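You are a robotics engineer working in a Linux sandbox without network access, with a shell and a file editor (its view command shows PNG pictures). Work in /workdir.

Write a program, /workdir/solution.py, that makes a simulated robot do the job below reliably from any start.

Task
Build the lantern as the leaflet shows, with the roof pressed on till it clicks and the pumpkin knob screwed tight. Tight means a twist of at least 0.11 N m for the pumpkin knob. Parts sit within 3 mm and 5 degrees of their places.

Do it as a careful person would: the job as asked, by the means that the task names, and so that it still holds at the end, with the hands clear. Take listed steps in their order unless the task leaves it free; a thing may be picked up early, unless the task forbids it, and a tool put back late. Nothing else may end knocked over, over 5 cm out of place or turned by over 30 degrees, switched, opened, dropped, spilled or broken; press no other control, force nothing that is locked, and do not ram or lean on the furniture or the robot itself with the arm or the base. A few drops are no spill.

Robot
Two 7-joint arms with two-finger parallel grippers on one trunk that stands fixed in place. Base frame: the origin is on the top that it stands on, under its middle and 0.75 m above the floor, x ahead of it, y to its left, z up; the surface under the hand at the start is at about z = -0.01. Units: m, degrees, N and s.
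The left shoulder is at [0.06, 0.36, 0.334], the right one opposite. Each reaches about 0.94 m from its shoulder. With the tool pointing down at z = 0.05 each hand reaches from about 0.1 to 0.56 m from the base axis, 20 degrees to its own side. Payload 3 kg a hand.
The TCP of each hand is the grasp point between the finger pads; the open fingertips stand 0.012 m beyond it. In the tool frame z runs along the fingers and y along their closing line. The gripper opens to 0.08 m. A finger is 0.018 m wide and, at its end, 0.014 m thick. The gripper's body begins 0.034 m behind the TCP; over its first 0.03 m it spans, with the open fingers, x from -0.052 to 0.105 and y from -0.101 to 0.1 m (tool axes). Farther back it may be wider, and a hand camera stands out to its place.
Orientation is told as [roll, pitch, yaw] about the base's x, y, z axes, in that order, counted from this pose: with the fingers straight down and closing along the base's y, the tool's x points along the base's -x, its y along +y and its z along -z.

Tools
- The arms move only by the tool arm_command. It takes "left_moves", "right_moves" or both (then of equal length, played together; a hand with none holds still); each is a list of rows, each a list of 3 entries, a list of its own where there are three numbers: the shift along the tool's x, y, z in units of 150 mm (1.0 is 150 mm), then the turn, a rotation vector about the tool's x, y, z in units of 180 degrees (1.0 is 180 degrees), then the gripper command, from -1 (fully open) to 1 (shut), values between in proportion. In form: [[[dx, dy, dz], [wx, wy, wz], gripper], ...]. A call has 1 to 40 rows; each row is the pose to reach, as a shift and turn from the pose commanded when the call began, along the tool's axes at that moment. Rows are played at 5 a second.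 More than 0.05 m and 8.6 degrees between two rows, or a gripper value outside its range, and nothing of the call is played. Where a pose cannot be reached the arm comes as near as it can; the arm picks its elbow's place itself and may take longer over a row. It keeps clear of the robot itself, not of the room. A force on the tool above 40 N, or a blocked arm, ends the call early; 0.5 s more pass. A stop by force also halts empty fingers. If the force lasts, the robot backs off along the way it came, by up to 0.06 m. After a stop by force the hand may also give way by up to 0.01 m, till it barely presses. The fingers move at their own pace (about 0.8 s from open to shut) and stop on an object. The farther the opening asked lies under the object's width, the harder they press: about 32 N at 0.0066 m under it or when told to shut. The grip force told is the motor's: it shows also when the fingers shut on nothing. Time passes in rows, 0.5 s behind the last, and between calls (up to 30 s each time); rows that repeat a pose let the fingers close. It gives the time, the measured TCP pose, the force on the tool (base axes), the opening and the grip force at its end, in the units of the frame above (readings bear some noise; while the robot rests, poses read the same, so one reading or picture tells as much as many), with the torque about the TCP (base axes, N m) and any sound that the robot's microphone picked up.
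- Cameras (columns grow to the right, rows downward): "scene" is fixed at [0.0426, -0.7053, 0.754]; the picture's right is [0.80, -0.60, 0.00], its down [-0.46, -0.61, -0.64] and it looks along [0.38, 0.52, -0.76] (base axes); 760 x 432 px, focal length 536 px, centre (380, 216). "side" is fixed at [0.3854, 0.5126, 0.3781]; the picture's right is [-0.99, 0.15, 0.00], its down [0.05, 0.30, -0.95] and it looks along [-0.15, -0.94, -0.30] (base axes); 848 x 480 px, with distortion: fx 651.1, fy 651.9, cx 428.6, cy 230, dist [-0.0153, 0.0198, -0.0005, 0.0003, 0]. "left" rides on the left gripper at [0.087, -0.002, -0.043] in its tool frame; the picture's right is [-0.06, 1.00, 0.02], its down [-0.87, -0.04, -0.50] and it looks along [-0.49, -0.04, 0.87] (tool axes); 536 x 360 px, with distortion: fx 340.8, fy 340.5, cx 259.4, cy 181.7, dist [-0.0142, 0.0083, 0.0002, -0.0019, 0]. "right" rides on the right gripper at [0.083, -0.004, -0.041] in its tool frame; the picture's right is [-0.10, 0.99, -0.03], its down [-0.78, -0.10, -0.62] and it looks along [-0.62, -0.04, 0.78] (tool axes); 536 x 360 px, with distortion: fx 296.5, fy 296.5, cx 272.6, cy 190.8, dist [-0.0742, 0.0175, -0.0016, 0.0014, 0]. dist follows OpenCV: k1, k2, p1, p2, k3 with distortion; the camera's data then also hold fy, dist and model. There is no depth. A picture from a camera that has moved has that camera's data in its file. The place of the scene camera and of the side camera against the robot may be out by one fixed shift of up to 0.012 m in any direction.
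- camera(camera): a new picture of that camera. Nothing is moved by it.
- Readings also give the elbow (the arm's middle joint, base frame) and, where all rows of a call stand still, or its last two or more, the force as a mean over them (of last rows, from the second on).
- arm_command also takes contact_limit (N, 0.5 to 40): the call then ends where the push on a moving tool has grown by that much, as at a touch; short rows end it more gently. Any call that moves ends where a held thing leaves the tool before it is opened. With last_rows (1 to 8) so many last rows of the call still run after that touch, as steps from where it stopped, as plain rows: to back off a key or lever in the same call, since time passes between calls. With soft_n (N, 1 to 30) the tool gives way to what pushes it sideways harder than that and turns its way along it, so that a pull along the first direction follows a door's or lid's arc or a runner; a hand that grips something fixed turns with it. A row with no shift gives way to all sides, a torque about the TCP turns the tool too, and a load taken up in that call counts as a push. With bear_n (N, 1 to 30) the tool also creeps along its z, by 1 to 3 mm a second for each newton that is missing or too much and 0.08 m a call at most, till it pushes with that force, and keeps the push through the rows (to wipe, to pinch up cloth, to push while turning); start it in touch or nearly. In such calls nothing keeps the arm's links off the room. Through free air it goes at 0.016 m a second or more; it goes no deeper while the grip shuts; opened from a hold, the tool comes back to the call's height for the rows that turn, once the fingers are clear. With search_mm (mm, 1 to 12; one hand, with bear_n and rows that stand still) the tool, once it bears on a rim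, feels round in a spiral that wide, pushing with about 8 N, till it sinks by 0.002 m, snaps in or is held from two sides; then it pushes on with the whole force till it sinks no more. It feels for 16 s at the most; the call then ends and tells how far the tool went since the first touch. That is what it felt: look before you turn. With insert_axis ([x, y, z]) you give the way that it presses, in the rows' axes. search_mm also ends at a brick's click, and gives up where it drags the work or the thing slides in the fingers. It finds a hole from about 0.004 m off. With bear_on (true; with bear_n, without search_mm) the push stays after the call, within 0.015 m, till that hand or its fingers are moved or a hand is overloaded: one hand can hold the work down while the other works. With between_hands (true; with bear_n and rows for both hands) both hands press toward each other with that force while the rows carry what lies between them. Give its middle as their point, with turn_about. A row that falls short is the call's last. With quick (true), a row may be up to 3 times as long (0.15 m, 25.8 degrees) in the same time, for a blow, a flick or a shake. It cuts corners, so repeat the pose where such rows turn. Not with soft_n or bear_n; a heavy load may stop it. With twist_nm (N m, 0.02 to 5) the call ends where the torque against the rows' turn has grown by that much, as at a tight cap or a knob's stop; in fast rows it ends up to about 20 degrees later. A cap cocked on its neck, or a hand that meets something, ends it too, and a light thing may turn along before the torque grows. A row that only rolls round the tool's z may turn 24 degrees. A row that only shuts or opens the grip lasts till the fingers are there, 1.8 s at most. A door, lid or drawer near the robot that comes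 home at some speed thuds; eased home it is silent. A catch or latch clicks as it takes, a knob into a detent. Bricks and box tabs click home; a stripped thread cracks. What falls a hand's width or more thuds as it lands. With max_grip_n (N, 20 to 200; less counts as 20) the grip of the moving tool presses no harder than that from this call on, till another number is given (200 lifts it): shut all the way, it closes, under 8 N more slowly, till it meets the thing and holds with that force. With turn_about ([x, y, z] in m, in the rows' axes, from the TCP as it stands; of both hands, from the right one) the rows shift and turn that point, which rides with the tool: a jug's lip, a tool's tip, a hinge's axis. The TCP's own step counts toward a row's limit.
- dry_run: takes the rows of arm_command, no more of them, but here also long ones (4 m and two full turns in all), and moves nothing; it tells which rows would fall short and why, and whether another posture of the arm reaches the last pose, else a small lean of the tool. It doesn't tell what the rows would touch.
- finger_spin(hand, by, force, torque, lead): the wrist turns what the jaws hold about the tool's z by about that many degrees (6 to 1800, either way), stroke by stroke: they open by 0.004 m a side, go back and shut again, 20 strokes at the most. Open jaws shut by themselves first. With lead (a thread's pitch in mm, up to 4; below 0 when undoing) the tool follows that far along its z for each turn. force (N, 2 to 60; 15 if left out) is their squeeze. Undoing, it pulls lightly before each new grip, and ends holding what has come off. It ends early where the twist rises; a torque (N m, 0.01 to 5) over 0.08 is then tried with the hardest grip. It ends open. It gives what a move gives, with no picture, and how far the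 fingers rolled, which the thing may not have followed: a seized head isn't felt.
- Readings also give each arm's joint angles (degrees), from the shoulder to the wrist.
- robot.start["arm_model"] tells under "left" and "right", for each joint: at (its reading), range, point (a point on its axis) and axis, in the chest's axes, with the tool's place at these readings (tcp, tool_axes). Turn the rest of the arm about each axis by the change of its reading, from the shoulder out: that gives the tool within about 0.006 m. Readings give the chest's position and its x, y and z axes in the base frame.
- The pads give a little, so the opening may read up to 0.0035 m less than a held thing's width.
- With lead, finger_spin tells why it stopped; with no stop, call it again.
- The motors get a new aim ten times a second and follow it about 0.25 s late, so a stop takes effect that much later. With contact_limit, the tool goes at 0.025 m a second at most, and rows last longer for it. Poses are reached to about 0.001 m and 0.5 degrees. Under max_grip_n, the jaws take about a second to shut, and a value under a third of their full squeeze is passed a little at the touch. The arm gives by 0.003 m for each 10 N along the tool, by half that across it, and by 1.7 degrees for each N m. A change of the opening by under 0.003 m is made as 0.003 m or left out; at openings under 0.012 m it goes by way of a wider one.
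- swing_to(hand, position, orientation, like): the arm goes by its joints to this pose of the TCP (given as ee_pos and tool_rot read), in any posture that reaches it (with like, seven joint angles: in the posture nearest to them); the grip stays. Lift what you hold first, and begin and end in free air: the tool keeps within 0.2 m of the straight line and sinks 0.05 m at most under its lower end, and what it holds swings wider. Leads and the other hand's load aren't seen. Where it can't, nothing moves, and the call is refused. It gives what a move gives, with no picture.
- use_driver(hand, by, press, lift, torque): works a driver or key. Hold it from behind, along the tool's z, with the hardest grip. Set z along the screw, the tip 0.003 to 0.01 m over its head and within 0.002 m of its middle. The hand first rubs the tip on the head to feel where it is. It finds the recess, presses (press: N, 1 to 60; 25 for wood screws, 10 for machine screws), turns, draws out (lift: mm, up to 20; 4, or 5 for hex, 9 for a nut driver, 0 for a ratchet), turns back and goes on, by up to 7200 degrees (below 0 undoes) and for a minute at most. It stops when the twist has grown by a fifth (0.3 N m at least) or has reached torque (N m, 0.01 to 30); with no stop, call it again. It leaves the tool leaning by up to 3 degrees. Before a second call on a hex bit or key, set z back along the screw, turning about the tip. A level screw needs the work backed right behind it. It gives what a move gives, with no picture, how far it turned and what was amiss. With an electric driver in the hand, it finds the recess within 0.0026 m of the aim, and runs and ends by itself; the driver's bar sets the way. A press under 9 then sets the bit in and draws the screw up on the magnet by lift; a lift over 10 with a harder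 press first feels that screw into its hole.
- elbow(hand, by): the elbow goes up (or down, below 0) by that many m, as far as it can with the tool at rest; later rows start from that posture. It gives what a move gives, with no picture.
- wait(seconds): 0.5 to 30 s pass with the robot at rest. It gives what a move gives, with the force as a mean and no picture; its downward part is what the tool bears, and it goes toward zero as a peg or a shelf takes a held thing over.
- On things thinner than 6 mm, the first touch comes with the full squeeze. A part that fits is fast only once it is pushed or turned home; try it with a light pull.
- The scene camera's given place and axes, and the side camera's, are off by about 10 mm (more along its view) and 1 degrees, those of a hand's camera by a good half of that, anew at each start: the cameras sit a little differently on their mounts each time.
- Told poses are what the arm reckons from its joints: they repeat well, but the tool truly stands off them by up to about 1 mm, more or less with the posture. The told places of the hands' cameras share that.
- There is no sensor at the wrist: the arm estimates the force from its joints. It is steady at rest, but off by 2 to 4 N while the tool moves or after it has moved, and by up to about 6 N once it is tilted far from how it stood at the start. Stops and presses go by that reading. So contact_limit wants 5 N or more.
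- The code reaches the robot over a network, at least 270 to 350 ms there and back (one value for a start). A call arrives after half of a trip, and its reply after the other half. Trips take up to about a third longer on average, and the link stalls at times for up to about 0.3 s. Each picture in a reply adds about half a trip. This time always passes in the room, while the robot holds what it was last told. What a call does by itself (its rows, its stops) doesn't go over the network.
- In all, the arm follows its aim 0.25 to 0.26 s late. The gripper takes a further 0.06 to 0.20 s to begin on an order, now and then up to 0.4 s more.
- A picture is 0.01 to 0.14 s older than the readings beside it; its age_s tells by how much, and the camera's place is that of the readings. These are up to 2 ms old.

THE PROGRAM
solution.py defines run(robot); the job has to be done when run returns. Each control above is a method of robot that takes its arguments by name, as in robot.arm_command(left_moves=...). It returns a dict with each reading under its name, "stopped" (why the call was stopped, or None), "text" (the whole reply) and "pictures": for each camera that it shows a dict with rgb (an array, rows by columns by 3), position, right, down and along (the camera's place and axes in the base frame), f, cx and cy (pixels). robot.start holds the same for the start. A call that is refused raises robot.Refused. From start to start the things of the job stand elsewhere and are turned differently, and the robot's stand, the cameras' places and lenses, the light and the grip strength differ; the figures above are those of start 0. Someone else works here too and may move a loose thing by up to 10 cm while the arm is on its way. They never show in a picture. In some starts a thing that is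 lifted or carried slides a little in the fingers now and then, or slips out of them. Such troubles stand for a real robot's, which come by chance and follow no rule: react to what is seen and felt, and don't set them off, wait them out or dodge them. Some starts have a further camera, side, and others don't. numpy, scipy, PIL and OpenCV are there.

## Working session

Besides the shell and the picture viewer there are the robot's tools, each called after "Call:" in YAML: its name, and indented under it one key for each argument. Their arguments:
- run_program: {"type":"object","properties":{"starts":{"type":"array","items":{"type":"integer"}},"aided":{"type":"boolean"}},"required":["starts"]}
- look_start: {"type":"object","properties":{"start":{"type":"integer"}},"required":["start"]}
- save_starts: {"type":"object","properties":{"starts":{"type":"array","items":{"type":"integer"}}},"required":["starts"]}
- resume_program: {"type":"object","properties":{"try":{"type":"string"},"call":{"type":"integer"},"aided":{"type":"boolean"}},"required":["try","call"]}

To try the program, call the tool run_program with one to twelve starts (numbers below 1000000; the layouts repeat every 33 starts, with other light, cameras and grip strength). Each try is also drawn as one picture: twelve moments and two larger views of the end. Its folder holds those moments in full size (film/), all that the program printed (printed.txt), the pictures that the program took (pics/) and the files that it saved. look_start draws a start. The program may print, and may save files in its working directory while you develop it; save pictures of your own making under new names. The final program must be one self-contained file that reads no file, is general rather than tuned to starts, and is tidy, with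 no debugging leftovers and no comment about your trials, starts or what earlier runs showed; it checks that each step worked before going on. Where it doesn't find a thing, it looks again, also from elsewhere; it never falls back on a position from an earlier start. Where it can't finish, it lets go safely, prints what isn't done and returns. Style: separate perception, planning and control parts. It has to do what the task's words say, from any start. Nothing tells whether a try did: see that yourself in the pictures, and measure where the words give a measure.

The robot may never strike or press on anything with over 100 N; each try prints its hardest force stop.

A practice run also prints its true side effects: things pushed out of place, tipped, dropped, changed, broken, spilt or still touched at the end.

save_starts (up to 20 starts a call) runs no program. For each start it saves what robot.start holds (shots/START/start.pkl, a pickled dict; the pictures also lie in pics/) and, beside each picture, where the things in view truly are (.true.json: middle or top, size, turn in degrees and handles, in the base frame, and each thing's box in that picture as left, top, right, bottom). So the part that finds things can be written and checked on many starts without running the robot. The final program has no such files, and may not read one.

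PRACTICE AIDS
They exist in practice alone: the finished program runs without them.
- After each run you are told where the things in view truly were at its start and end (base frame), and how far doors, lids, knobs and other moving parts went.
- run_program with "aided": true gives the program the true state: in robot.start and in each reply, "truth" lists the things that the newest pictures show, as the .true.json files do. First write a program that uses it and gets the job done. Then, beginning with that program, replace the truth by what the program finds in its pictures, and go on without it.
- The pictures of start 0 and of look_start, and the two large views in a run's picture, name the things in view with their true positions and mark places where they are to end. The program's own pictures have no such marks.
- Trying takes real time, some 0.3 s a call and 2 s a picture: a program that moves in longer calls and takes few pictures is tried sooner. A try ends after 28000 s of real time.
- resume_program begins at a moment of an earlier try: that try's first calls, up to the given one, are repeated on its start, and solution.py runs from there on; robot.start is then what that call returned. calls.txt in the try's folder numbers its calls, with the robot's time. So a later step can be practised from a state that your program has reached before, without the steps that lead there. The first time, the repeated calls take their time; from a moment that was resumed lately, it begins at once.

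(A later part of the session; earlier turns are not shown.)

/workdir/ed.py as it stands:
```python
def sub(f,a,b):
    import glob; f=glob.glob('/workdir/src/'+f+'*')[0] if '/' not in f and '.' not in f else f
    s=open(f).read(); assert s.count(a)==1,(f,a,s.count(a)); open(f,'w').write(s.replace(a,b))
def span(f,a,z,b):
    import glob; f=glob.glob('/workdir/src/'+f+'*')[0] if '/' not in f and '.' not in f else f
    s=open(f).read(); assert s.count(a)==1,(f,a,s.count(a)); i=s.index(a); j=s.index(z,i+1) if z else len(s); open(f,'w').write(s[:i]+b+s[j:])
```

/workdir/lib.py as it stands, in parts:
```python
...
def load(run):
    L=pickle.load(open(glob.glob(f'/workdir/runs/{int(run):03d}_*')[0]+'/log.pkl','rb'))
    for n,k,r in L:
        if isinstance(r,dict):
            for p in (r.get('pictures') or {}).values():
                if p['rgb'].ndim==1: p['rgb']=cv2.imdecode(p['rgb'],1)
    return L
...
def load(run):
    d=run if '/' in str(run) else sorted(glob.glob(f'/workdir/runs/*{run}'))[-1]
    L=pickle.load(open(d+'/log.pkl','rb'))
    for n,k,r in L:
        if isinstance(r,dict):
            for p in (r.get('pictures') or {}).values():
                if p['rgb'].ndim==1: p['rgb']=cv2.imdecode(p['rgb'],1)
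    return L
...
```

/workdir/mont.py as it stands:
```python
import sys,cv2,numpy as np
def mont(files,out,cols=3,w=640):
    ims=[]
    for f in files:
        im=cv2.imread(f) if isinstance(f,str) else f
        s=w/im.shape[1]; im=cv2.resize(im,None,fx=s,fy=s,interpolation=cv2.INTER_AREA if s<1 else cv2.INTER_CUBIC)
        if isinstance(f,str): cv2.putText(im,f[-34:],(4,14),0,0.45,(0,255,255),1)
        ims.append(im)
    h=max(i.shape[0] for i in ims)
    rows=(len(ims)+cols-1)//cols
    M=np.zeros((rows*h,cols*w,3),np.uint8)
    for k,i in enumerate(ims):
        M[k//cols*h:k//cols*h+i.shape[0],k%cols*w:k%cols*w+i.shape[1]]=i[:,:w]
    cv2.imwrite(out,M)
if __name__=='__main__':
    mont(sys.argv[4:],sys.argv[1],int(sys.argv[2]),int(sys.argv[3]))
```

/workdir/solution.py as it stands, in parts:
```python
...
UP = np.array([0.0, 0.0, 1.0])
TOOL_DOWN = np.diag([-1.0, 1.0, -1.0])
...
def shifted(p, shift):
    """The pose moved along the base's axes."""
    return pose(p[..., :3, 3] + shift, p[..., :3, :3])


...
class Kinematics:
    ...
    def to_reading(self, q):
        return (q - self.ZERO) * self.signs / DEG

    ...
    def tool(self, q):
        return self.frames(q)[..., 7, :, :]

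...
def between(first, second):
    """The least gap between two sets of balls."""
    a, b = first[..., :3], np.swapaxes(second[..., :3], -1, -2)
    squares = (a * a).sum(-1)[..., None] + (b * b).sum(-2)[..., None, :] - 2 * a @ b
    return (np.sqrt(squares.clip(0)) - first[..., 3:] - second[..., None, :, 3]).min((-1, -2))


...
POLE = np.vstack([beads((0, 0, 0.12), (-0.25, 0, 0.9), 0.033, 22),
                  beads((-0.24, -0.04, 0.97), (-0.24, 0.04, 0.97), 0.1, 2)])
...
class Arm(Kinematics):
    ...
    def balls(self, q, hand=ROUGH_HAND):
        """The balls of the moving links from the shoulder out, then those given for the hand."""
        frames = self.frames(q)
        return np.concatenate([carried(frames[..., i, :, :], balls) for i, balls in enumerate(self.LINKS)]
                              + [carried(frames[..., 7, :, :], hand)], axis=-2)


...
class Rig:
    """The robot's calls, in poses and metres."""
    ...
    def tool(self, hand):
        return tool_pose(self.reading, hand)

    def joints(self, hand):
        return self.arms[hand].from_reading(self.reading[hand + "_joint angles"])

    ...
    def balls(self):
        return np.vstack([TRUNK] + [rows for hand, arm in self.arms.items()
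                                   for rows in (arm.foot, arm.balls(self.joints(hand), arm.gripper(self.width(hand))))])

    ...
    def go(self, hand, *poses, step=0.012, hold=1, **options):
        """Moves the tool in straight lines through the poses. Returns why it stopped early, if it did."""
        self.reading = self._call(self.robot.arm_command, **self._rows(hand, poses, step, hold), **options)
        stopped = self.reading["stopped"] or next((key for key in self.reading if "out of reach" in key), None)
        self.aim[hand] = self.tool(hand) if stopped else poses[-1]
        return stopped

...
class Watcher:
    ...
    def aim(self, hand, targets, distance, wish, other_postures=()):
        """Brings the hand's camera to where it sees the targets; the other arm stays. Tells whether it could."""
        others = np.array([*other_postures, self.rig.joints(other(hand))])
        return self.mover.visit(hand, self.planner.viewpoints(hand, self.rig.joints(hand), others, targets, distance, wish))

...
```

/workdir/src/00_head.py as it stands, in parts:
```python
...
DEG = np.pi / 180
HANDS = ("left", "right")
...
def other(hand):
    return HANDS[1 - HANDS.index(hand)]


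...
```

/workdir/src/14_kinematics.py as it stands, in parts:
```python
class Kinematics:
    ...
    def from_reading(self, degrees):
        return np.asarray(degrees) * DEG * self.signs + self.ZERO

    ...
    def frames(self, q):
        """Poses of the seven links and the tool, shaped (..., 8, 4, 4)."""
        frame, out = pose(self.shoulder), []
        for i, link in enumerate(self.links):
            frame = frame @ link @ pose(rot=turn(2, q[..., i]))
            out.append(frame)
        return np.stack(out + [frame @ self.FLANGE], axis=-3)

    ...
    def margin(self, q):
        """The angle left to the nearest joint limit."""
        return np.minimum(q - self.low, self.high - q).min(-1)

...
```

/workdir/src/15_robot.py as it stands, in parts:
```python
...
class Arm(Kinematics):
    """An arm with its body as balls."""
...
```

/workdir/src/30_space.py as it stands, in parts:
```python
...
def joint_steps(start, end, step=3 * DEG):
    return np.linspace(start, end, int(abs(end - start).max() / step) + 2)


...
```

```bash
cd /workdir && cat > sw2.py <<'E'
from lib import *
def segd(a,b,c,d):
    t=np.linspace(0,1,25)[:,None,None]; P=a+t*(b-a); u=d-c; s=(((P-c)*u).sum(-1)/((u*u).sum(-1)+1e-12)).clip(0,1)
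    return np.linalg.norm(P-c-s[...,None]*u,axis=-1).min(0)
def pts(a,Q):
    F=a.frames(Q); P=F[...,:3,3]; base=P[:,0]*(1,1,0)
    return [base,P[:,0],P[:,3],P[:,4],P[:,6],P[:,7]]
N=['base','upper','fore','wr','hand']
def data(runs):
  rows=[]
  for d in sorted(sum((glob.glob(f'runs/{int(r):03d}_*') for r in runs),[])):
    L=pickle.load(open(d+'/log.pkl','rb')); st=L[0][2]; A={h:Arm(h,st) for h in HANDS}; last=st
    for i,(n,k,r) in enumerate(L):
        if n=='swing_to':
            h=k['hand']; a=A[h]; o=A[other(h)]; q0=a.from_reading(last[h+'_joint angles']); q1=a.from_reading(k['like']); qo=o.from_reading(last[other(h)+'_joint angles'])
            dq=abs(a.from_reading(r[h+'_joint angles'])-q1).max()/DEG if isinstance(r,dict) else -1
            if dq>=0: q1=a.from_reading(r[h+'_joint angles'])
            rows.append((d[5:],i,a,o,q0,q1,qo,dq))
        if isinstance(r,dict) and 'left_ee_pos' in r: last=r
  return rows
if __name__=='__main__':
  out=[]
  for d,i,a,o,q0,q1,qo,dq in data(sys.argv[1:]):
    Q=joint_steps(q0,q1); p=pts(a,Q); g=pts(o,qo[None])
    D=np.array([[segd(p[i],p[i+1],g[j],g[j+1]) for j in range(5)] for i in range(5)])
    k=np.unravel_index(D.argmin(),D.shape)
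    out.append((D.min().round(3),D[...,0].min().round(3),D[...,-1].min().round(3),round(dq),N[k[0]],N[k[1]],d,i))
  for r in sorted(out)[:75]: print(*r)
E
python3 sw2.py 18 19
```

```text
0.066 0.167 0.225 2 hand fore 018_start2 217
0.121 0.179 0.286 0 hand fore 019_start7 227
0.141 0.187 0.141 -1 wr upper 019_start3 144
0.141 0.191 0.141 -1 wr upper 019_start3 120
0.141 0.208 0.141 -1 wr upper 019_start3 132
0.141 0.221 0.141 -1 wr upper 019_start3 156
0.141 0.273 0.141 -1 wr upper 019_start3 169
0.142 0.255 0.183 3 hand fore 019_start7 183
0.155 0.304 0.155 1 hand hand 019_start3 84
0.156 0.16 0.274 0 hand fore 018_start2 211
0.156 0.187 0.18 2 wr fore 019_start6 4
0.157 0.274 0.16 0 hand fore 018_start2 209
0.16 0.16 0.349 -1 hand fore 018_start2 210
0.163 0.356 0.163 1 hand base 019_start7 71
0.164 0.164 0.395 2 hand base 019_start7 82
0.166 0.191 0.186 -1 wr wr 019_start8 4
0.167 0.366 0.167 1 hand fore 018_start2 216
0.168 0.168 0.351 2 hand hand 019_start7 165
0.169 0.169 0.27 1 hand hand 019_start3 107
0.171 0.171 0.222 2 fore fore 018_start2 242
0.175 0.175 0.211 2 hand base 019_start3 80
0.175 0.178 0.213 0 hand hand 019_start1 123
0.175 0.262 0.175 1 hand hand 019_start7 138
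0.175 0.273 0.175 3 hand hand 019_start2 94
0.176 0.176 0.334 2 hand hand 019_start2 133
0.177 0.225 0.177 3 fore fore 018_start2 218
0.178 0.222 0.178 2 hand base 019_start3 70
0.179 0.191 0.179 3 hand fore 019_start7 226
0.179 0.356 0.179 3 hand hand 019_start1 100
0.18 0.18 0.33 0 fore wr 019_start6 7
0.185 0.205 0.187 1 wr base 019_start3 143
0.185 0.502 0.187 1 hand wr 019_start6 3
0.186 0.215 0.22 2 wr fore 018_start2 4
0.186 0.215 0.22 2 wr fore 019_start2 4
0.187 0.188 0.208 0 wr base 019_start3 146
0.188 0.204 0.19 -1 wr upper 019_start3 180
0.189 0.221 0.192 0 wr hand 019_start3 158
0.191 0.191 0.208 2 wr hand 019_start3 122
0.191 0.191 0.209 2 wr hand 019_start3 159
0.191 0.386 0.191 2 wr wr 019_start8 3
0.192 0.198 0.254 5 hand hand 018_start2 145
0.192 0.205 0.192 4 wr hand 019_start3 119
0.195 0.206 0.208 1 wr base 019_start3 131
0.195 0.235 0.195 -1 hand hand 019_start7 248
0.195 0.236 0.195 -1 hand hand 019_start7 251
0.197 0.208 0.197 0 hand hand 018_start2 122
0.2 0.208 0.21 1 wr upper 019_start3 134
0.201 0.211 0.236 3 wr hand 019_start7 241
0.204 0.204 0.204 2 base fore 019_start3 153
0.204 0.204 0.221 1 fore base 019_start3 155
0.205 0.205 0.205 2 base fore 019_start3 117
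0.205 0.205 0.205 2 base fore 019_start3 141
0.205 0.205 0.205 2 base fore 019_start3 166
0.205 0.205 0.205 2 base fore 019_start3 178
0.206 0.206 0.206 2 base fore 019_start3 129
0.206 0.206 0.273 2 fore base 019_start3 168
0.206 0.236 0.209 -1 hand wr 019_start7 245
0.206 0.242 0.206 -1 hand hand 019_start0 3
0.208 0.246 0.208 13 hand hand 018_start2 121
0.208 0.273 0.208 1 fore base 019_start3 171
0.209 0.255 0.209 1 fore base 019_start3 110
0.21 0.236 0.221 -1 hand wr 019_start7 242
0.211 0.211 0.304 2 hand base 019_start3 81
0.211 0.354 0.211 3 wr hand 019_start7 240
0.213 0.213 0.628 1 hand wr 019_start1 124
0.213 0.236 0.228 -1 hand wr 019_start7 257
0.214 0.214 0.332 4 hand hand 018_start2 195
0.215 0.215 0.299 0 hand hand 018_start2 298
0.215 0.215 0.379 2 hand hand 018_start2 108
0.215 0.296 0.215 0 hand hand 018_start2 259
0.215 0.331 0.215 1 hand hand 018_start2 160
0.215 0.501 0.215 1 wr hand 018_start2 3
0.215 0.501 0.215 1 wr hand 019_start2 3
0.216 0.216 0.253 1 upper wr 019_start5 434
0.216 0.216 0.253 8 upper wr 019_start5 174
```

```bash
cd /workdir && cat > exp/swingtest.py <<'E'

import pickle
def run(robot):
    rig=Rig(robot); rng=np.random.default_rng(int(np.asarray(robot.start['pictures']['left']['rgb']).sum())); out=[]
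    for hand in HANDS:
        t=rig.aim[hand]; rig.go(hand,shifted(t,(0.5-t[2,3])*UP),shifted(t,(0.55-t[2,3])*UP+(-.08,rig.arms[hand].outward*.08,0)),step=.03)
    def gaps(h,Q):
        a,o=rig.arms[h],rig.arms[other(h)]; B=a.balls(Q)
        return np.array([between(B[:,2:],o.balls(rig.joints(other(h)))),between(B,o.foot),between(B,POLE),between(B[:,20:],B[:,:7]),between(B[:,15:],a.foot)])
    def env(h,Q):
        B=rig.arms[h].balls(Q)[:,7:]
        return ((B[...,2]-B[...,3]).min(-1)>0.29)&((B[...,0]+B[...,3]).max(-1)<0.62)&((B[...,0]-B[...,3]).min(-1)>-0.4)&(abs(B[...,1]).max(-1)<.85)
    def sw(h,q):
        arm=rig.arms[h]; tool=arm.tool(q); q0=rig.joints(h)
        try: rig.reading=robot.swing_to(hand=h,position=tool[:3,3].tolist(),orientation=Rotation.from_matrix(tool[:3,:3]@TOOL_DOWN).as_euler('xyz',degrees=True).tolist(),like=arm.to_reading(q).tolist()); got=rig.joints(h); msg=rig.reading['stopped']
        except robot.Refused as e: got=None; msg=str(e)
        out.append((h,q0,q,got,rig.joints(other(h)),msg,rig.reading['time']))
        return got is not None and abs(got-q).max()<12*DEG
    n=0
    for it in range(40000):
        if len(out)>900: break
        h=HANDS[rng.integers(2)]; a=rig.arms[h]; q0=rig.joints(h)
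        q=np.array([-a.outward*rng.uniform(-10,120),rng.uniform(-60,60),rng.normal(0,20),rng.uniform(-170,-50),rng.normal(0,40),rng.uniform(50,190),rng.uniform(a.low[6]/DEG,a.high[6]/DEG)])*DEG
        q=q.clip(a.low+6*DEG,a.high-6*DEG); Q=joint_steps(q0,q,1.5*DEG); e=env(h,Q); e[0]=True; Q=Q[:np.argmin(e) if not e.all() else len(Q)]
        if len(Q)<3: continue
        g=gaps(h,Q).min(0)
        if g.min()>0.01:
            if g.min()>min(.1,g[0]-.001) and g[-1]>.11 and e.all() and rng.random()<.08:
                for k in list(range(40,len(Q)-1,40))+[len(Q)-1]:
                    if not sw(h,Q[k]): break
            continue
        Q=joint_steps(q0,Q[np.argmax(g<=0.01)],.2*DEG); g=gaps(h,Q).min(0); went=[q0]
        ks=sorted(set([int(np.argmax(g<x)) for x in np.arange(.1,.011,-.0125)])-{0}); ks=sorted(set(ks+list(range(300,len(Q),300))))
        for k in ks:
            if not sw(h,Q[k]): break
            if g[k]>.11: went.append(Q[k])
        back=Q[max(np.argmax(g<.13)-1,0)]
        if abs(back-rig.joints(h)).max()>DEG: sw(h,back)
    pickle.dump((robot.start,out),open('sw.pkl','wb')); print(len(out),it)
E
cat src/0* src/1* src/20* src/30* src/40* exp/swingtest.py > solution.py; python3 -m py_compile solution.py
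```

```text
(no output)
```

Call:
run_program:
  starts: [0,1,2,3]
  aided: true

```text
start 0: the program ran to its end; ended at 1169 s after 906 calls; force stops 0; side effects: none; picture: runs/020_start0/film.png
truly, at the start (base frame, m): lantern frame middle [0.293, -0.24, 0.036], turned -95.0 degrees; battery candle middle [0.054, -0.24, 0.026], turned -137.0 degrees; orange pane middle [0.349, 0.002, 0.035], turned 125.0 degrees; green pane middle [0.273, -0.05, 0.035], turned -55.0 degrees; purple pane middle [0.236, -0.076, 0.035], turned -55.0 degrees; yellow pane middle [0.315, -0.021, 0.035], turned 125.0 degrees; lantern roof middle [0.233, -0.436, 0.021], turned -85.0 degrees; pumpkin knob middle [0.328, -0.361, 0.005], turned -142.0 degrees; lantern leaflet middle [0.586, -0.286, 0.123], turned -97.0 degrees; thumb knob middle [0.406, 0.062, 0.01], turned 81.0 degrees; pane holder middle [0.294, -0.036, -0.001], turned -55.0 degrees; green spider leg middle [0.375, 0.139, 0.023], turned -95.0 degrees; sweet dish middle [0.481, 0.188, 0.005], turned 85.0 degrees; green spider leg middle [0.333, 0.142, 0.023], turned -95.0 degrees
truly, at the end (base frame, m): lantern frame middle [0.293, -0.24, 0.036], turned -95.0 degrees; battery candle middle [0.054, -0.24, 0.026], turned -137.0 degrees; orange pane middle [0.349, 0.002, 0.035], turned 125.0 degrees; green pane middle [0.273, -0.05, 0.035], turned -55.0 degrees; purple pane middle [0.236, -0.076, 0.035], turned -55.0 degrees; yellow pane middle [0.315, -0.021, 0.035], turned 125.0 degrees; lantern roof middle [0.233, -0.436, 0.021], turned -85.0 degrees; pumpkin knob middle [0.328, -0.361, 0.005], turned -142.0 degrees; lantern leaflet middle [0.586, -0.286, 0.123], turned -97.0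 degrees
904 717

start 1: the program ran to its end; ended at 1197 s after 908 calls; force stops 0; side effects: none; picture: runs/020_start1/film.png
truly, at the start (base frame, m): lantern frame middle [0.362, -0.481, 0.042], turned -85.0 degrees; battery candle middle [0.449, -0.59, 0.031], turned -3.0 degrees; orange pane middle [0.308, -0.336, 0.04], turned 81.0 degrees; green pane middle [0.403, -0.351, 0.04], turned 81.0 degrees; purple pane middle [0.444, -0.357, 0.04], turned -99.0 degrees; yellow pane middle [0.353, -0.343, 0.04], turned -99.0 degrees; lantern roof middle [0.182, -0.625, 0.027], turned -23.0 degrees; pumpkin knob middle [0.45, -0.464, 0.01], turned 179.0 degrees; spider leaflet middle [0.618, 0.122, 0.128], turned -86.0 degrees; pane holder middle [0.378, -0.347, 0.005], turned -99.0 degrees; sweet dish middle [0.472, -0.059, 0.01], turned 94.0 degrees; lantern leaflet middle [0.632, -0.407, 0.128], turned -92.0 degrees; thumb knob middle [0.43, -0.143, 0.015], turned 96.0 degrees; green spider leg middle [0.373, -0.109, 0.028], turned -86.0 degrees; skeleton arm middle [0.329, -0.847, 0.091], turned -86.0 degrees; skeleton arm middle [0.285, -0.85, 0.091], turned -86.0 degrees
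truly, at the end (base frame, m): lantern frame middle [0.362, -0.481, 0.042], turned -85.0 degrees; battery candle middle [0.449, -0.59, 0.031], turned -3.0 degrees; orange pane middle [0.308, -0.336, 0.04], turned 81.0 degrees; green pane middle [0.403, -0.351, 0.04], turned 81.0 degrees; purple pane middle [0.444, -0.357, 0.04], turned -99.0 degrees; yellow pane middle [0.353, -0.343, 0.04], turned -99.0 degrees; lantern roof middle [0.182, -0.625, 0.027], turned -23.0 degrees; pumpkin knob middle [0.45, -0.464, 0.01], turned 179.0 degrees
906 316

start 2: the program ran to its end; ended at 1175 s after 903 calls; force stops 0; side effects: none; picture: runs/020_start2/film.png
truly, at the start (base frame, m): lantern frame middle [0.328, -0.143, 0.039], turned -30.0 degrees; battery candle middle [0.143, -0.075, 0.028], turned 46.0 degrees; orange pane middle [0.27, 0.025, 0.037], turned 84.0 degrees; green pane middle [0.366, 0.015, 0.037], turned 84.0 degrees; purple pane middle [0.407, 0.01, 0.037], turned -96.0 degrees; yellow pane middle [0.316, 0.02, 0.037], turned -96.0 degrees; lantern roof middle [0.332, -0.311, 0.024], turned -100.0 degrees; pumpkin knob middle [0.176, -0.197, 0.007], turned 163.0 degrees; lantern leaflet middle [0.593, -0.085, 0.125], turned -77.0 degrees; skeleton arm middle [0.316, -0.529, 0.088], turned -84.0 degrees; skeleton leaflet middle [0.527, -0.667, 0.125], turned -79.0 degrees; thumb knob middle [0.417, 0.125, 0.012], turned 98.0 degrees; limb holder middle [0.272, -0.537, 0.028], turned -84.0 degrees; pane holder middle [0.341, 0.018, 0.002], turned -96.0 degrees; sweet dish middle [0.435, 0.253, 0.007], turned 97.0 degrees; green spider leg middle [0.337, 0.211, 0.025], turned -84.0 degrees
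truly, at the end (base frame, m): lantern frame middle [0.328, -0.143, 0.039], turned -30.0 degrees; battery candle middle [0.143, -0.075, 0.028], turned 46.0 degrees; orange pane middle [0.27, 0.025, 0.037], turned 84.0 degrees; green pane middle [0.366, 0.015, 0.037], turned 84.0 degrees; purple pane middle [0.407, 0.01, 0.037], turned -96.0 degrees; yellow pane middle [0.316, 0.02, 0.037], turned -96.0 degrees; lantern roof middle [0.332, -0.311, 0.024], turned -100.0 degrees; pumpkin knob middle [0.176, -0.197, 0.007], turned 163.0 degrees
901 245

start 3: the program ran to its end; ended at 1178 s after 906 calls; force stops 0; side effects: none; picture: runs/020_start3/film.png
truly, at the start (base frame, m): lantern frame middle [0.296, -0.17, 0.04], turned 77.0 degrees; battery candle middle [0.126, -0.217, 0.029], turned 129.0 degrees; orange pane middle [0.374, -0.391, 0.038], turned 94.0 degrees; green pane middle [0.237, -0.401, 0.038], turned -86.0 degrees; purple pane middle [0.333, -0.394, 0.038], turned 94.0 degrees; yellow pane middle [0.283, -0.398, 0.038], turned -86.0 degrees; lantern roof middle [0.244, -0.01, 0.025], turned 94.0 degrees; pumpkin knob middle [0.156, -0.127, 0.008], turned 156.0 degrees; skeleton arm middle [0.191, -0.557, 0.089], turned -96.0 degrees; skeleton leaflet middle [0.397, -0.75, 0.126], turned -46.0 degrees; pane holder middle [0.308, -0.396, 0.003], turned -86.0 degrees; skeleton arm middle [0.147, -0.553, 0.089], turned -96.0 degrees; lantern leaflet middle [0.541, -0.267, 0.126], turned -91.0 degrees; limb holder middle [0.146, -0.556, 0.029], turned -96.0 degrees; thumb knob middle [0.421, 0.07, 0.013], turned 35.0 degrees; skeleton leg middle [0.072, -0.524, 0.038], turned -96.0 degrees
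truly, at the end (base frame, m): lantern frame middle [0.296, -0.17, 0.04], turned 77.0 degrees; battery candle middle [0.126, -0.217, 0.029], turned 129.0 degrees; orange pane middle [0.374, -0.391, 0.038], turned 94.0 degrees; green pane middle [0.237, -0.401, 0.038], turned -86.0 degrees; purple pane middle [0.333, -0.394, 0.038], turned 94.0 degrees; yellow pane middle [0.283, -0.398, 0.038], turned -86.0 degrees; lantern roof middle [0.244, -0.01, 0.025], turned 94.0 degrees; pumpkin knob middle [0.156, -0.127, 0.008], turned 156.0 degrees
904 271
```

```bash
cd /workdir; cat runs/020_*/printed.txt | cut -c1-200 | tail; python3 - <<'E'
import pickle,glob,collections
for f in glob.glob('runs/020*/sw.pkl'):
    st,o=pickle.load(open(f,'rb')); print(collections.Counter(str(x[5])[:150] for x in o))
E
```

```text
904 717
906 316
901 245
904 271
Counter({'None': 894, 'it found no way there; nothing moved': 10})
Counter({'None': 876, 'it found no way there; nothing moved': 30})
Counter({'None': 888, 'it found no way there; nothing moved': 13})
Counter({'None': 863, 'it found no way there; nothing moved': 41})
```

```bash
cd /workdir && cat > sw3.py <<'E'
from lib import *
D=[]
for f in sorted(glob.glob('runs/020*/sw.pkl')):
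    st,o=pickle.load(open(f,'rb')); A={h:Arm(h,st) for h in HANDS}
    for h,q0,q,got,qo,msg,t in o: D.append((h,q0,q,got,qo))
def pairs(h,q,qo):
    a,o=A[h],A[other(h)]; B=a.balls(q); res=[]
    for nm,X,i0,Y in(('other',B[2:],2,o.balls(qo)),('ofoot',B,0,o.foot),('pole',B,0,POLE),('self',B[20:],20,B[:7]),('foot',B[15:],15,a.foot)):
        d=np.linalg.norm(X[:,None,:3]-Y[:,:3],axis=2)-X[:,3:]-Y[:,3]; k=np.unravel_index(d.argmin(),d.shape); res.append((round(float(d.min()),3),nm,int(k[0]+i0),int(k[1])))
    return min(res)
if __name__=='__main__':
  print(np.cumsum([len(x) for x in Arm.LINKS]))
  bad=[];ok=[]
  for h,q0,q,got,qo in D:
    if got is None or abs(got-q).max()>12*DEG: bad.append(pairs(h,q,qo)+(pairs(h,q0,qo)[0],-1 if got is None else round(abs(got-q).max()/DEG)))
    if got is not None: ok.append(pairs(h,got,qo))
  print(*sorted(set(bad),key=lambda x:(x[1],-x[0])))
  for c in('other','ofoot','pole','self','foot'): print(c,np.histogram([x[0] for x in ok if x[1]==c],np.arange(-.02,.12,.01))[0],np.histogram([x[0] for x in bad if x[1]==c],np.arange(-.02,.12,.01))[0])
E
python3 sw3.py
```

```text
[ 2  7 11 15 22 26]
(0.129, 'other', 28, 26, 0.028, -1) (0.128, 'other', 26, 34, 0.012, 13) (0.062, 'other', 26, 5, 0.074, 12) (0.05, 'other', 28, 22, 0.061, -1) (0.05, 'other', 30, 22, 0.062, -1) (0.05, 'other', 28, 23, 0.063, -1) (0.05, 'other', 30, 22, 0.063, -1) (0.05, 'other', 32, 0, 0.062, 14) (0.05, 'other', 32, 13, 0.063, -1) (0.05, 'other', 26, 24, 0.062, -1) (0.049, 'other', 28, 23, 0.063, -1) (0.049, 'other', 28, 22, 0.061, -1) (0.049, 'other', 28, 22, 0.063, -1) (0.049, 'other', 29, 25, 0.061, -1) (0.048, 'other', 28, 22, 0.062, -1) (0.047, 'other', 29, 15, 0.062, -1) (0.047, 'other', 30, 15, 0.061, -1) (0.038, 'other', 28, 22, 0.051, -1) (0.038, 'other', 32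, 22, 0.05, -1) (0.038, 'other', 28, 23, 0.051, -1) (0.037, 'other', 32, 22, 0.05, -1) (0.037, 'other', 30, 15, 0.049, -1) (0.037, 'other', 29, 22, 0.116, -1) (0.037, 'other', 29, 14, 0.05, -1) (0.037, 'other', 22, 32, 0.048, 14) (0.037, 'other', 28, 22, 0.05, -1) (0.037, 'other', 32, 22, 0.049, -1) (0.036, 'other', 32, 22, 0.047, -1) (0.036, 'other', 22, 32, 0.049, -1) (0.036, 'other', 27, 26, 0.049, -1) (0.036, 'other', 30, 25, 0.05, -1) (0.036, 'other', 26, 24, 0.048, -1) (0.026, 'other', 30, 26, 0.039, -1) (0.025, 'other', 28, 24, 0.037, -1) (0.025, 'other', 30, 26, 0.037, -1) (0.025, 'other', 26, 25, 0.037, -1) (0.025, 'other', 26, 24, 0.037, -1) (0.025, 'other', 26, 24, 0.038, -1) (0.025, 'other', 34, 26, 0.038, -1) (0.025, 'other', 30, 22, 0.038, -1) (0.024, 'other', 30, 23, 0.036, -1) (0.024, 'other', 34, 32, 0.035, -1) (0.024, 'other', 30, 16, 0.17, 14) (0.024, 'other', 32, 22, 0.037, -1) (0.023, 'other', 28, 24, 0.036, -1) (0.023, 'other', 28, 23, 0.035, -1) (0.022, 'other', 32, 22, 0.036, -1) (0.018, 'other', 26, 26, 0.025, -1) (0.013, 'other', 28, 23, 0.025, -1) (0.013, 'other', 28, 32, 0.025, -1) (0.013, 'other', 24, 22, 0.026, -1) (0.013, 'other', 29, 22, 0.026, -1) (0.012, 'other', 29, 3, 0.024, -1) (0.012, 'other', 34, 26, 0.024, -1) (0.012, 'other', 26, 0, 0.023, -1) (0.012, 'other', 30, 26, 0.024, -1) (0.012, 'other', 30, 26, 0.025, -1) (0.012, 'other', 26, 22, 0.025, -1) (0.012, 'other', 28, 10, 0.024, -1) (0.012, 'other', 30, 5, 0.024, -1) (0.012, 'other', 26, 26, 0.024, -1) (0.012, 'other', 29, 15, 0.024, -1) (0.012, 'other', 28, 25, 0.025, -1) (0.012, 'other', 28, 32, 0.024, -1) (0.012, 'other', 29, 26, 0.023, -1) (0.011, 'other', 28, 3, 0.024, -1) (0.011, 'other', 28, 25, 0.024, -1) (0.011, 'other', 26, 26, 0.023, -1) (0.099, 'pole', 26, 22, 0.105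, -1) (0.099, 'pole', 27, 22, 0.129, -1) (0.087, 'pole', 26, 22, 0.1, -1) (0.087, 'pole', 28, 22, 0.099, -1) (0.062, 'pole', 21, 23, 0.073, -1) (0.062, 'pole', 24, 23, 0.074, -1) (0.062, 'pole', 34, 22, 0.075, -1) (0.05, 'pole', 24, 23, 0.062, -1) (0.049, 'pole', 28, 22, 0.062, -1) (0.048, 'pole', 28, 22, 0.061, -1) (0.037, 'pole', 21, 22, 0.048, -1) (0.037, 'pole', 24, 22, 0.068, -1) (0.037, 'pole', 34, 23, 0.05, -1) (0.037, 'pole', 34, 23, 0.069, -1) (0.025, 'pole', 28, 14, 0.039, -1) (0.025, 'pole', 32, 22, 0.038, -1) (0.025, 'pole', 21, 22, 0.036, -1) (0.025, 'pole', 34, 23, 0.036, -1) (0.024, 'pole', 28, 16, 0.037, -1) (0.024, 'pole', 21, 22, 0.036, -1) (0.024, 'pole', 28, 22, 0.037, -1) (0.012, 'pole', 21, 13, 0.027, -1) (0.012, 'pole', 34, 11, 0.024, -1) (0.012, 'pole', 21, 22, 0.028, -1) (0.012, 'pole', 24, 23, 0.024, -1) (0.012, 'pole', 22, 11, 0.025, -1) (0.011, 'pole', 24, 10, 0.025, -1) (0.01, 'pole', 28, 22, 0.023, -1)
other [  0   0   7 306 340 348 207 168 374 374 376 216 173] [ 0  0  0 23 16 15  7  7  1  0  0  0  0]
ofoot [0 0 0 0 0 0 0 0 0 0 0 0 0] [0 0 0 0 0 0 0 0 0 0 0 0 0]
pole [ 0  0  0 14 18 27 19 10 26 26 27 22  7] [0 0 0 7 7 4 2 1 3 0 2 2 0]
self [0 0 0 0 0 0 0 0 0 0 0 0 0] [0 0 0 0 0 0 0 0 0 0 0 0 0]
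foot [0 0 0 0 0 0 0 0 0 0 0 0 0] [0 0 0 0 0 0 0 0 0 0 0 0 0]
```

```bash
cd /workdir && cat > sw4.py <<'E'
from sw2 import *
import sw3
for d,i,a,o,q0,q1,qo,dq in data([18,19]):
    if dq<0:
        h='left' if a.outward>0 else 'right'; Q=joint_steps(q0,q1); B=a.balls(q1)
        print(d,i,h,sw3.pairs(h,q1,qo),min(sw3.pairs(h,q,qo) for q in Q),a.tool(q1)[:3,3],o.tool(qo)[:3,3],(qo/DEG).round(),(B[:,0]+B[:,3]).max().round(3),a.margin(q1)/DEG//1)
E
python3 sw4.py; ./sh 7 | tail -32 | cut -c1-200
```

```text
018_start2 210 right (0.113, 'pole', 30, 12) (0.043, 'other', 29, 15) [-0.0643 -0.1417  0.6231] [ 0.3701 -0.167   0.1822] [ -57.   21.   -2. -113.    1.  134.   59.] 0.195 9.0
019_start0 3 left (-0.004, 'other', 26, 21) (-0.004, 'other', 26, 21) [ 0.5262 -0.1591  0.5579] [ 0.5726 -0.3596  0.42  ] [  -0.   -9.    0. -116.    0.  107.   -0.] 0.588 53.0
019_start3 120 left (0.05, 'other', 26, 3) (0.05, 'other', 26, 3) [ 0.2722 -0.3334  0.3149] [ 0.4906 -0.3598  0.5389] [  -2.  -25.    1. -115.    1.   95.   -1.] 0.351 70.0
019_start3 132 left (0.05, 'other', 26, 3) (0.05, 'other', 26, 3) [ 0.2723 -0.3335  0.3148] [ 0.4903 -0.3598  0.5396] [  -2.  -25.    1. -115.    1.   95.   -1.] 0.351 70.0
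019_start3 144 left (0.05, 'other', 26, 3) (0.046, 'other', 22, 3) [ 0.2723 -0.3333  0.3147] [ 0.4906 -0.3598  0.5389] [  -2.  -25.    1. -115.    1.   95.   -1.] 0.351 70.0
019_start3 156 left (0.05, 'other', 26, 3) (0.044, 'other', 26, 3) [ 0.2724 -0.3334  0.3146] [ 0.4906 -0.3598  0.5389] [  -2.  -25.    1. -115.    1.   95.   -1.] 0.351 70.0
019_start3 169 left (0.05, 'other', 26, 3) (0.05, 'other', 26, 3) [ 0.2723 -0.3334  0.3147] [ 0.4903 -0.3598  0.5396] [  -2.  -25.    1. -115.    1.   95.   -1.] 0.351 70.0
019_start3 180 left (0.064, 'other', 22, 3) (0.051, 'ofoot', 26, 2) [ 0.3389 -0.3429  0.213 ] [ 0.4901 -0.3598  0.5388] [  -2.  -25.    1. -115.    1.   95.   -1.] 0.409 52.0
019_start6 79 right (0.073, 'self', 24, 0) (0.031, 'self', 34, 0) [ 0.3341 -0.3486  0.1934] [0.1332 0.0624 0.3914] [ -73.  -22.   -2. -131.   -1.   75.    2.] 0.425 9.0
019_start6 82 right (0.113, 'self', 21, 2) (0.078, 'self', 21, 0) [ 0.4817 -0.3688  0.2688] [0.1332 0.0624 0.3914] [ -73.  -22.   -2. -131.   -1.   75.    2.] 0.547 8.0
019_start6 83 right (0.113, 'self', 21, 2) (0.078, 'self', 21, 0) [ 0.4817 -0.3688  0.2688] [0.1332 0.0624 0.3914] [ -73.  -22.   -2. -131.   -1.   75.    2.] 0.547 8.0
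019_start6 84 right (0.113, 'self', 21, 2) (0.078, 'self', 21, 0) [ 0.4817 -0.3688  0.2688] [0.1332 0.0624 0.3914] [ -73.  -22.   -2. -131.   -1.   75.    2.] 0.547 8.0
019_start6 85 right (0.113, 'self', 21, 2) (0.078, 'self', 21, 0) [ 0.4817 -0.3688  0.2688] [0.1332 0.0624 0.3914] [ -73.  -22.   -2. -131.   -1.   75.    2.] 0.547 8.0
019_start6 86 right (0.113, 'self', 21, 2) (0.078, 'self', 21, 0) [ 0.4817 -0.3688  0.2688] [0.1332 0.0624 0.3914] [ -73.  -22.   -2. -131.   -1.   75.    2.] 0.547 8.0
019_start7 242 right (0.073, 'other', 30, 28) (0.073, 'other', 30, 28) [ 0.3586 -0.5349  0.2467] [ 0.3109 -0.3188  0.1836] [-68.  40.  -3. -82.   2. 122. 113.] 0.55 46.0
019_start7 245 right (0.085, 'other', 3, 22) (0.08, 'other', 32, 24) [ 0.4563 -0.4691  0.3409] [ 0.3115 -0.3186  0.1837] [-67.  40.  -3. -82.   2. 122. 113.] 0.592 49.0
019_start7 248 right (0.073, 'other', 3, 22) (0.073, 'other', 3, 22) [ 0.4136 -0.4851  0.2539] [ 0.311  -0.3191  0.1851] [-67.  40.  -3. -82.   2. 122. 113.] 0.529 44.0
019_start7 251 right (0.079, 'other', 30, 28) (0.079, 'other', 30, 28) [ 0.4176 -0.482   0.2982] [ 0.3116 -0.3186  0.1839] [-67.  40.  -3. -82.   2. 122. 113.] 0.58 48.0
019_start7 254 right (0.075, 'other', 3, 22) (0.075, 'other', 3, 22) [ 0.4149 -0.5859  0.2402] [ 0.3113 -0.3191  0.1835] [-67.  40.  -4. -82.   2. 122. 112.] 0.508 49.0
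019_start7 257 right (0.082, 'other', 3, 22) (0.082, 'other', 3, 22) [ 0.4276 -0.5141  0.3374] [ 0.3107 -0.319   0.1841] [-67.  40.  -4. -82.   3. 122. 112.] 0.585 51.0
019_start8 4 right (0.056, 'other', 26, 32) (0.033, 'other', 26, 32) [ 0.2418 -0.0532  0.4315] [ 0.5324 -0.0449  0.4199] [  3.  16. -51. -91.  13. 101. -49.] 0.357 41.0
  #239 go left 380.2 [0.2501,-0.0614,0.1515] [0.1,-0.1,-60.2] q [ 63   4   3 145   0  31   6]  F [0.4,0.0,-2.2] 0.26 g 0.003 38.7 
STEP green pane at 239 cpu 36
  #240 swing_to left 383.1 [0.397,-0.2313,0.2564] [8.8,-5.8,-127.3] q [ 60  22   0 103   3  45 -68] dq 3 F [-0.5,-0.7,-0.3] 0.25 g 0.003 37.5 
  #241 swing_to left 385.2 [0.3117,-0.3188,0.184] [0.2,-0.1,176.4] q [  68   40    3   82   -2   58 -113] dq 3 F [-0.9,-0.3,0.0] 0.34 g 0.003 37.9 
  # swing_to REFUSED it found no way there; nothing moved
Setback: the robot refused: it found no way there; nothing moved
STEP green pane at 242 cpu 36
  #243 go left 387.3 [0.3114,-0.319,0.1944] [0.2,-0.1,176.5] q [  68   39    3   82   -2   59 -113]  F [-1.4,-0.8,-0.2] 0.24 g 0.003 38.3 
  #244 swing_to left 388.4 [0.3111,-0.319,0.1834] [0.2,-0.2,176.5] q [  67   40    3   82   -2   58 -113] dq 3 F [-0.4,-0.2,0.1] 0.29 g 0.003 37.7 
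  # swing_to REFUSED it found no way there; nothing moved
Setback: the robot refused: it found no way there; nothing moved
STEP green pane at 245 cpu 37
  #246 go left 390.5 [0.3116,-0.3186,0.1941] [0.3,-0.1,176.5] q [  67   39    3   82   -2   59 -113]  F [-0.2,-1.2,-1.6] 0.12 g 0.003 38.0 
  #247 swing_to left 391.6 [0.3117,-0.3186,0.1841] [0.2,-0.2,176.5] q [  67   40    3   82   -2   58 -113] dq 3 F [-0.5,-1.0,-0.1] 0.23 g 0.003 37.8 
  # swing_to REFUSED it found no way there; nothing moved
Setback: the robot refused: it found no way there; nothing moved
STEP green pane at 248 cpu 38
  #249 go left 393.5 [0.3114,-0.3183,0.1942] [0.2,-0.1,176.5] q [  67   39    3   82   -2   59 -113]  F [0.5,-1.2,-1.3] 0.16 g 0.003 38.0 
  #250 swing_to left 394.6 [0.3115,-0.3188,0.1838] [0.2,-0.2,176.5] q [  67   40    3   82   -2   58 -113] dq 3 F [-0.4,0.9,-0.5] 0.3 g 0.003 37.9 
  # swing_to REFUSED it found no way there; nothing moved
Setback: the robot refused: it found no way there; nothing moved
STEP green pane at 251 cpu 39
  #252 go left 396.7 [0.3113,-0.3184,0.1938] [0.2,-0.1,176.5] q [  67   39    4   82   -2   59 -113]  F [-0.2,-0.3,-0.5] 0.24 g 0.003 38.0 
  #253 swing_to left 397.8 [0.3113,-0.3189,0.1833] [0.2,-0.2,176.5] q [  67   40    4   82   -2   58 -112] dq 4 F [-0.4,-0.5,-0.3] 0.36 g 0.003 37.6 
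  # swing_to REFUSED it found no way there; nothing moved
Setback: the robot refused: it found no way there; nothing moved
STEP green pane at 254 cpu 39
  #255 go left 400.0 [0.3111,-0.3189,0.1937] [0.2,-0.1,176.5] q [  67   39    4   82   -2   59 -112]  F [-0.7,-0.2,-1.0] 0.12 g 0.003 38.0 
  #256 swing_to left 401.0 [0.3111,-0.3188,0.1835] [0.2,-0.1,176.5] q [  67   40    4   82   -3   58 -112] dq 4 F [-1.1,-0.5,0.4] 0.35 g 0.003 38.0 
  # swing_to REFUSED it found no way there; nothing moved
Setback: the robot refused: it found no way there; nothing moved
Done: ['candle','yellow pane','purple pane']
```

View /workdir/runs/019_start7/film.png

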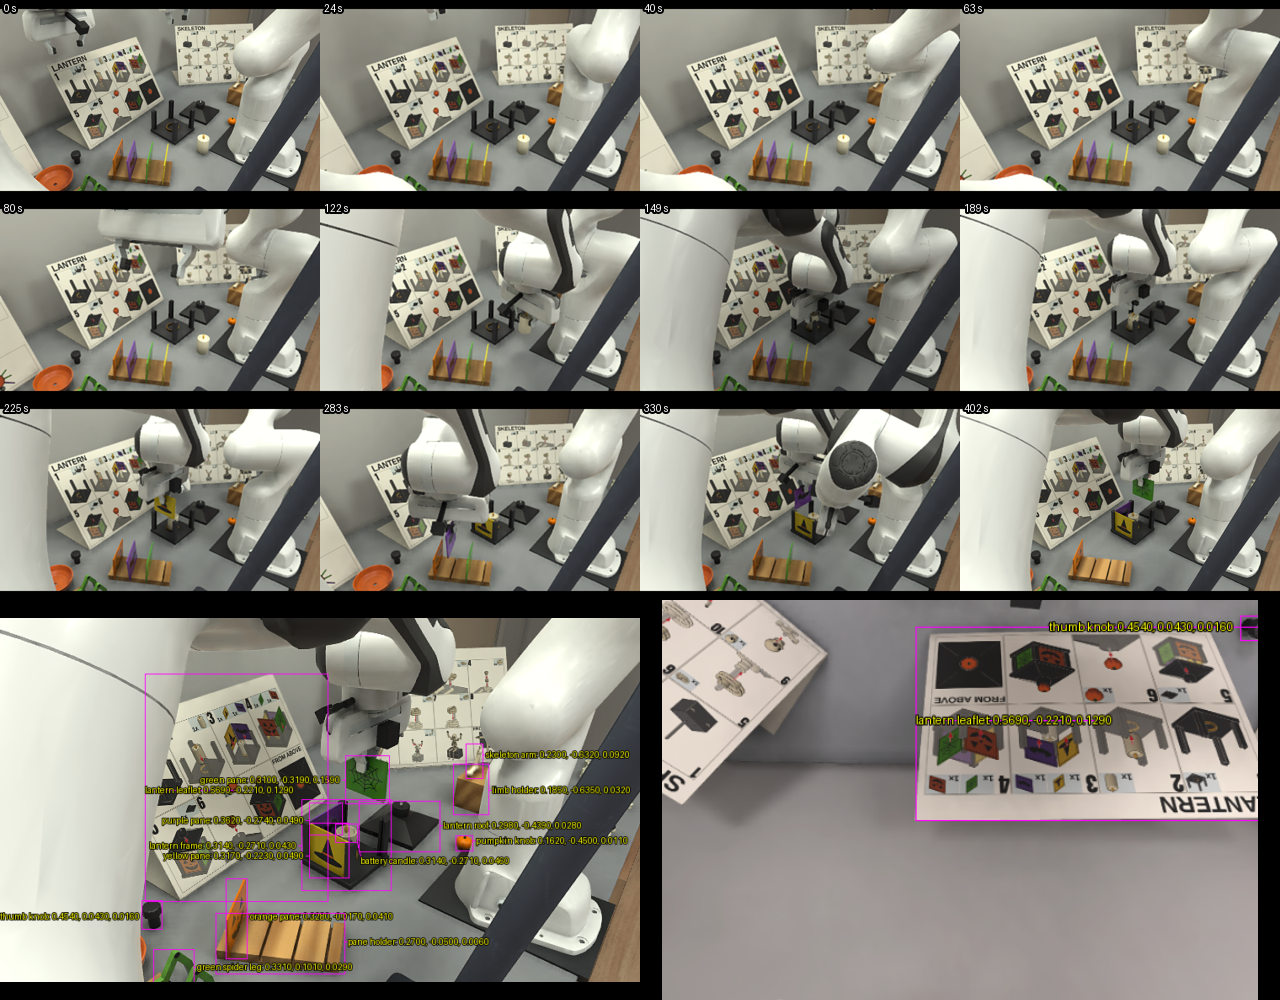

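```bash
cd /workdir && python3 - <<'E'
from ed import *
f='exp/swingtest.py'
sub(f,"((B[...,2]-B[...,3]).min(-1)>0.29)","((B[...,2]-B[...,3]-np.where((B[...,0]+B[...,3]<.33)&(B[...,1]>-.2),.125,.29)).min(-1)>0)")
span(f,"    n=0\n","    pickle.dump",'''    import collections; C=collections.Counter()
    def pair(h,q):
        a,o=rig.arms[h],rig.arms[other(h)]; B=a.balls(q); res=[]
        for nm,X,i0,Y in(('other',B[2:],2,o.balls(rig.joints(other(h)))),('ofoot',B,0,o.foot),('pole',B,0,POLE),('self',B[20:],20,B[:7]),('foot',B[15:],15,a.foot)):
            d=np.linalg.norm(X[:,None,:3]-Y[:,:3],axis=2)-X[:,3:]-Y[:,3]; k=np.unravel_index(d.argmin(),d.shape); res.append((float(d.min()),nm,int(k[0]+i0),int(k[1])))
        return min(res)[1:]
    for it in range(60000):
        if len(out)>1300: break
        h=HANDS[rng.integers(2)]; a=rig.arms[h]; q0=rig.joints(h)
        q=np.array([-a.outward*rng.uniform(-130,150),rng.uniform(-60,70),rng.normal(0,25),rng.uniform(-170,-40),rng.normal(0,40),rng.uniform(50,200),rng.uniform(a.low[6]/DEG,a.high[6]/DEG)])*DEG
        u=rng.random(); fold=u<.2
        if fold: q[3]=rng.uniform(-172,-150)*DEG; q[4]=rng.uniform(-160,160)*DEG; q[2]=rng.normal(0,45)*DEG; q[5]=rng.uniform(30,210)*DEG
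        elif u<.7: q[0]=-a.outward*rng.uniform(65,115)*DEG; q[1]=rng.uniform(0,60)*DEG; q[3]=rng.uniform(-120,-40)*DEG
        q=q.clip(a.low+4*DEG,a.high-4*DEG); Q=joint_steps(q0,q,2*DEG); e=env(h,Q); e[0]=True; Q=Q[:np.argmin(e) if not e.all() else len(Q)]
        if len(Q)<3: continue
        g=gaps(h,Q).min(0)
        if g.min()>0.012:
            if g.min()>min(.1,g[0]-.001) and g[-1]>.12 and e.all() and rng.random()<.015:
                for k in list(range(30,len(Q)-1,30))+[len(Q)-1]:
                    if not sw(h,Q[k]): break
                continue
            if not(fold and e.all() and g[-1]<.11 and g[-1]<g.min()+.003): continue
            g[-1]=0
        end=Q[np.argmax(g<=0.012)]; nm,i,j=pair(h,end)
        if rng.random()>(.3 if nm=='pole' else 1)/(1+C[nm,j]/4+C[i]/12)**2: continue
        C[nm,j]+=1; C[i]+=1
        Q=joint_steps(q0,end,.2*DEG); g=gaps(h,Q).min(0); k0=max(np.argmax(g<.13)-1,0)
        if k0 and not all(sw(h,Q[k]) for k in list(range(300,k0,300))+[k0]): continue
        for k in sorted(set([int(np.argmax(g<x)) for x in np.arange(max(.012,g.min()+.001),.125,.007)])-{0})[::-1]:
            if sw(h,Q[k]) or out[-1][3] is not None: break
        if abs(Q[k0]-rig.joints(h)).max()>DEG: sw(h,Q[k0])
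''')
E
cat src/0* src/1* src/20* src/30* src/40* exp/swingtest.py > solution.py; python3 -m py_compile solution.py
```

```text
(no output)
```

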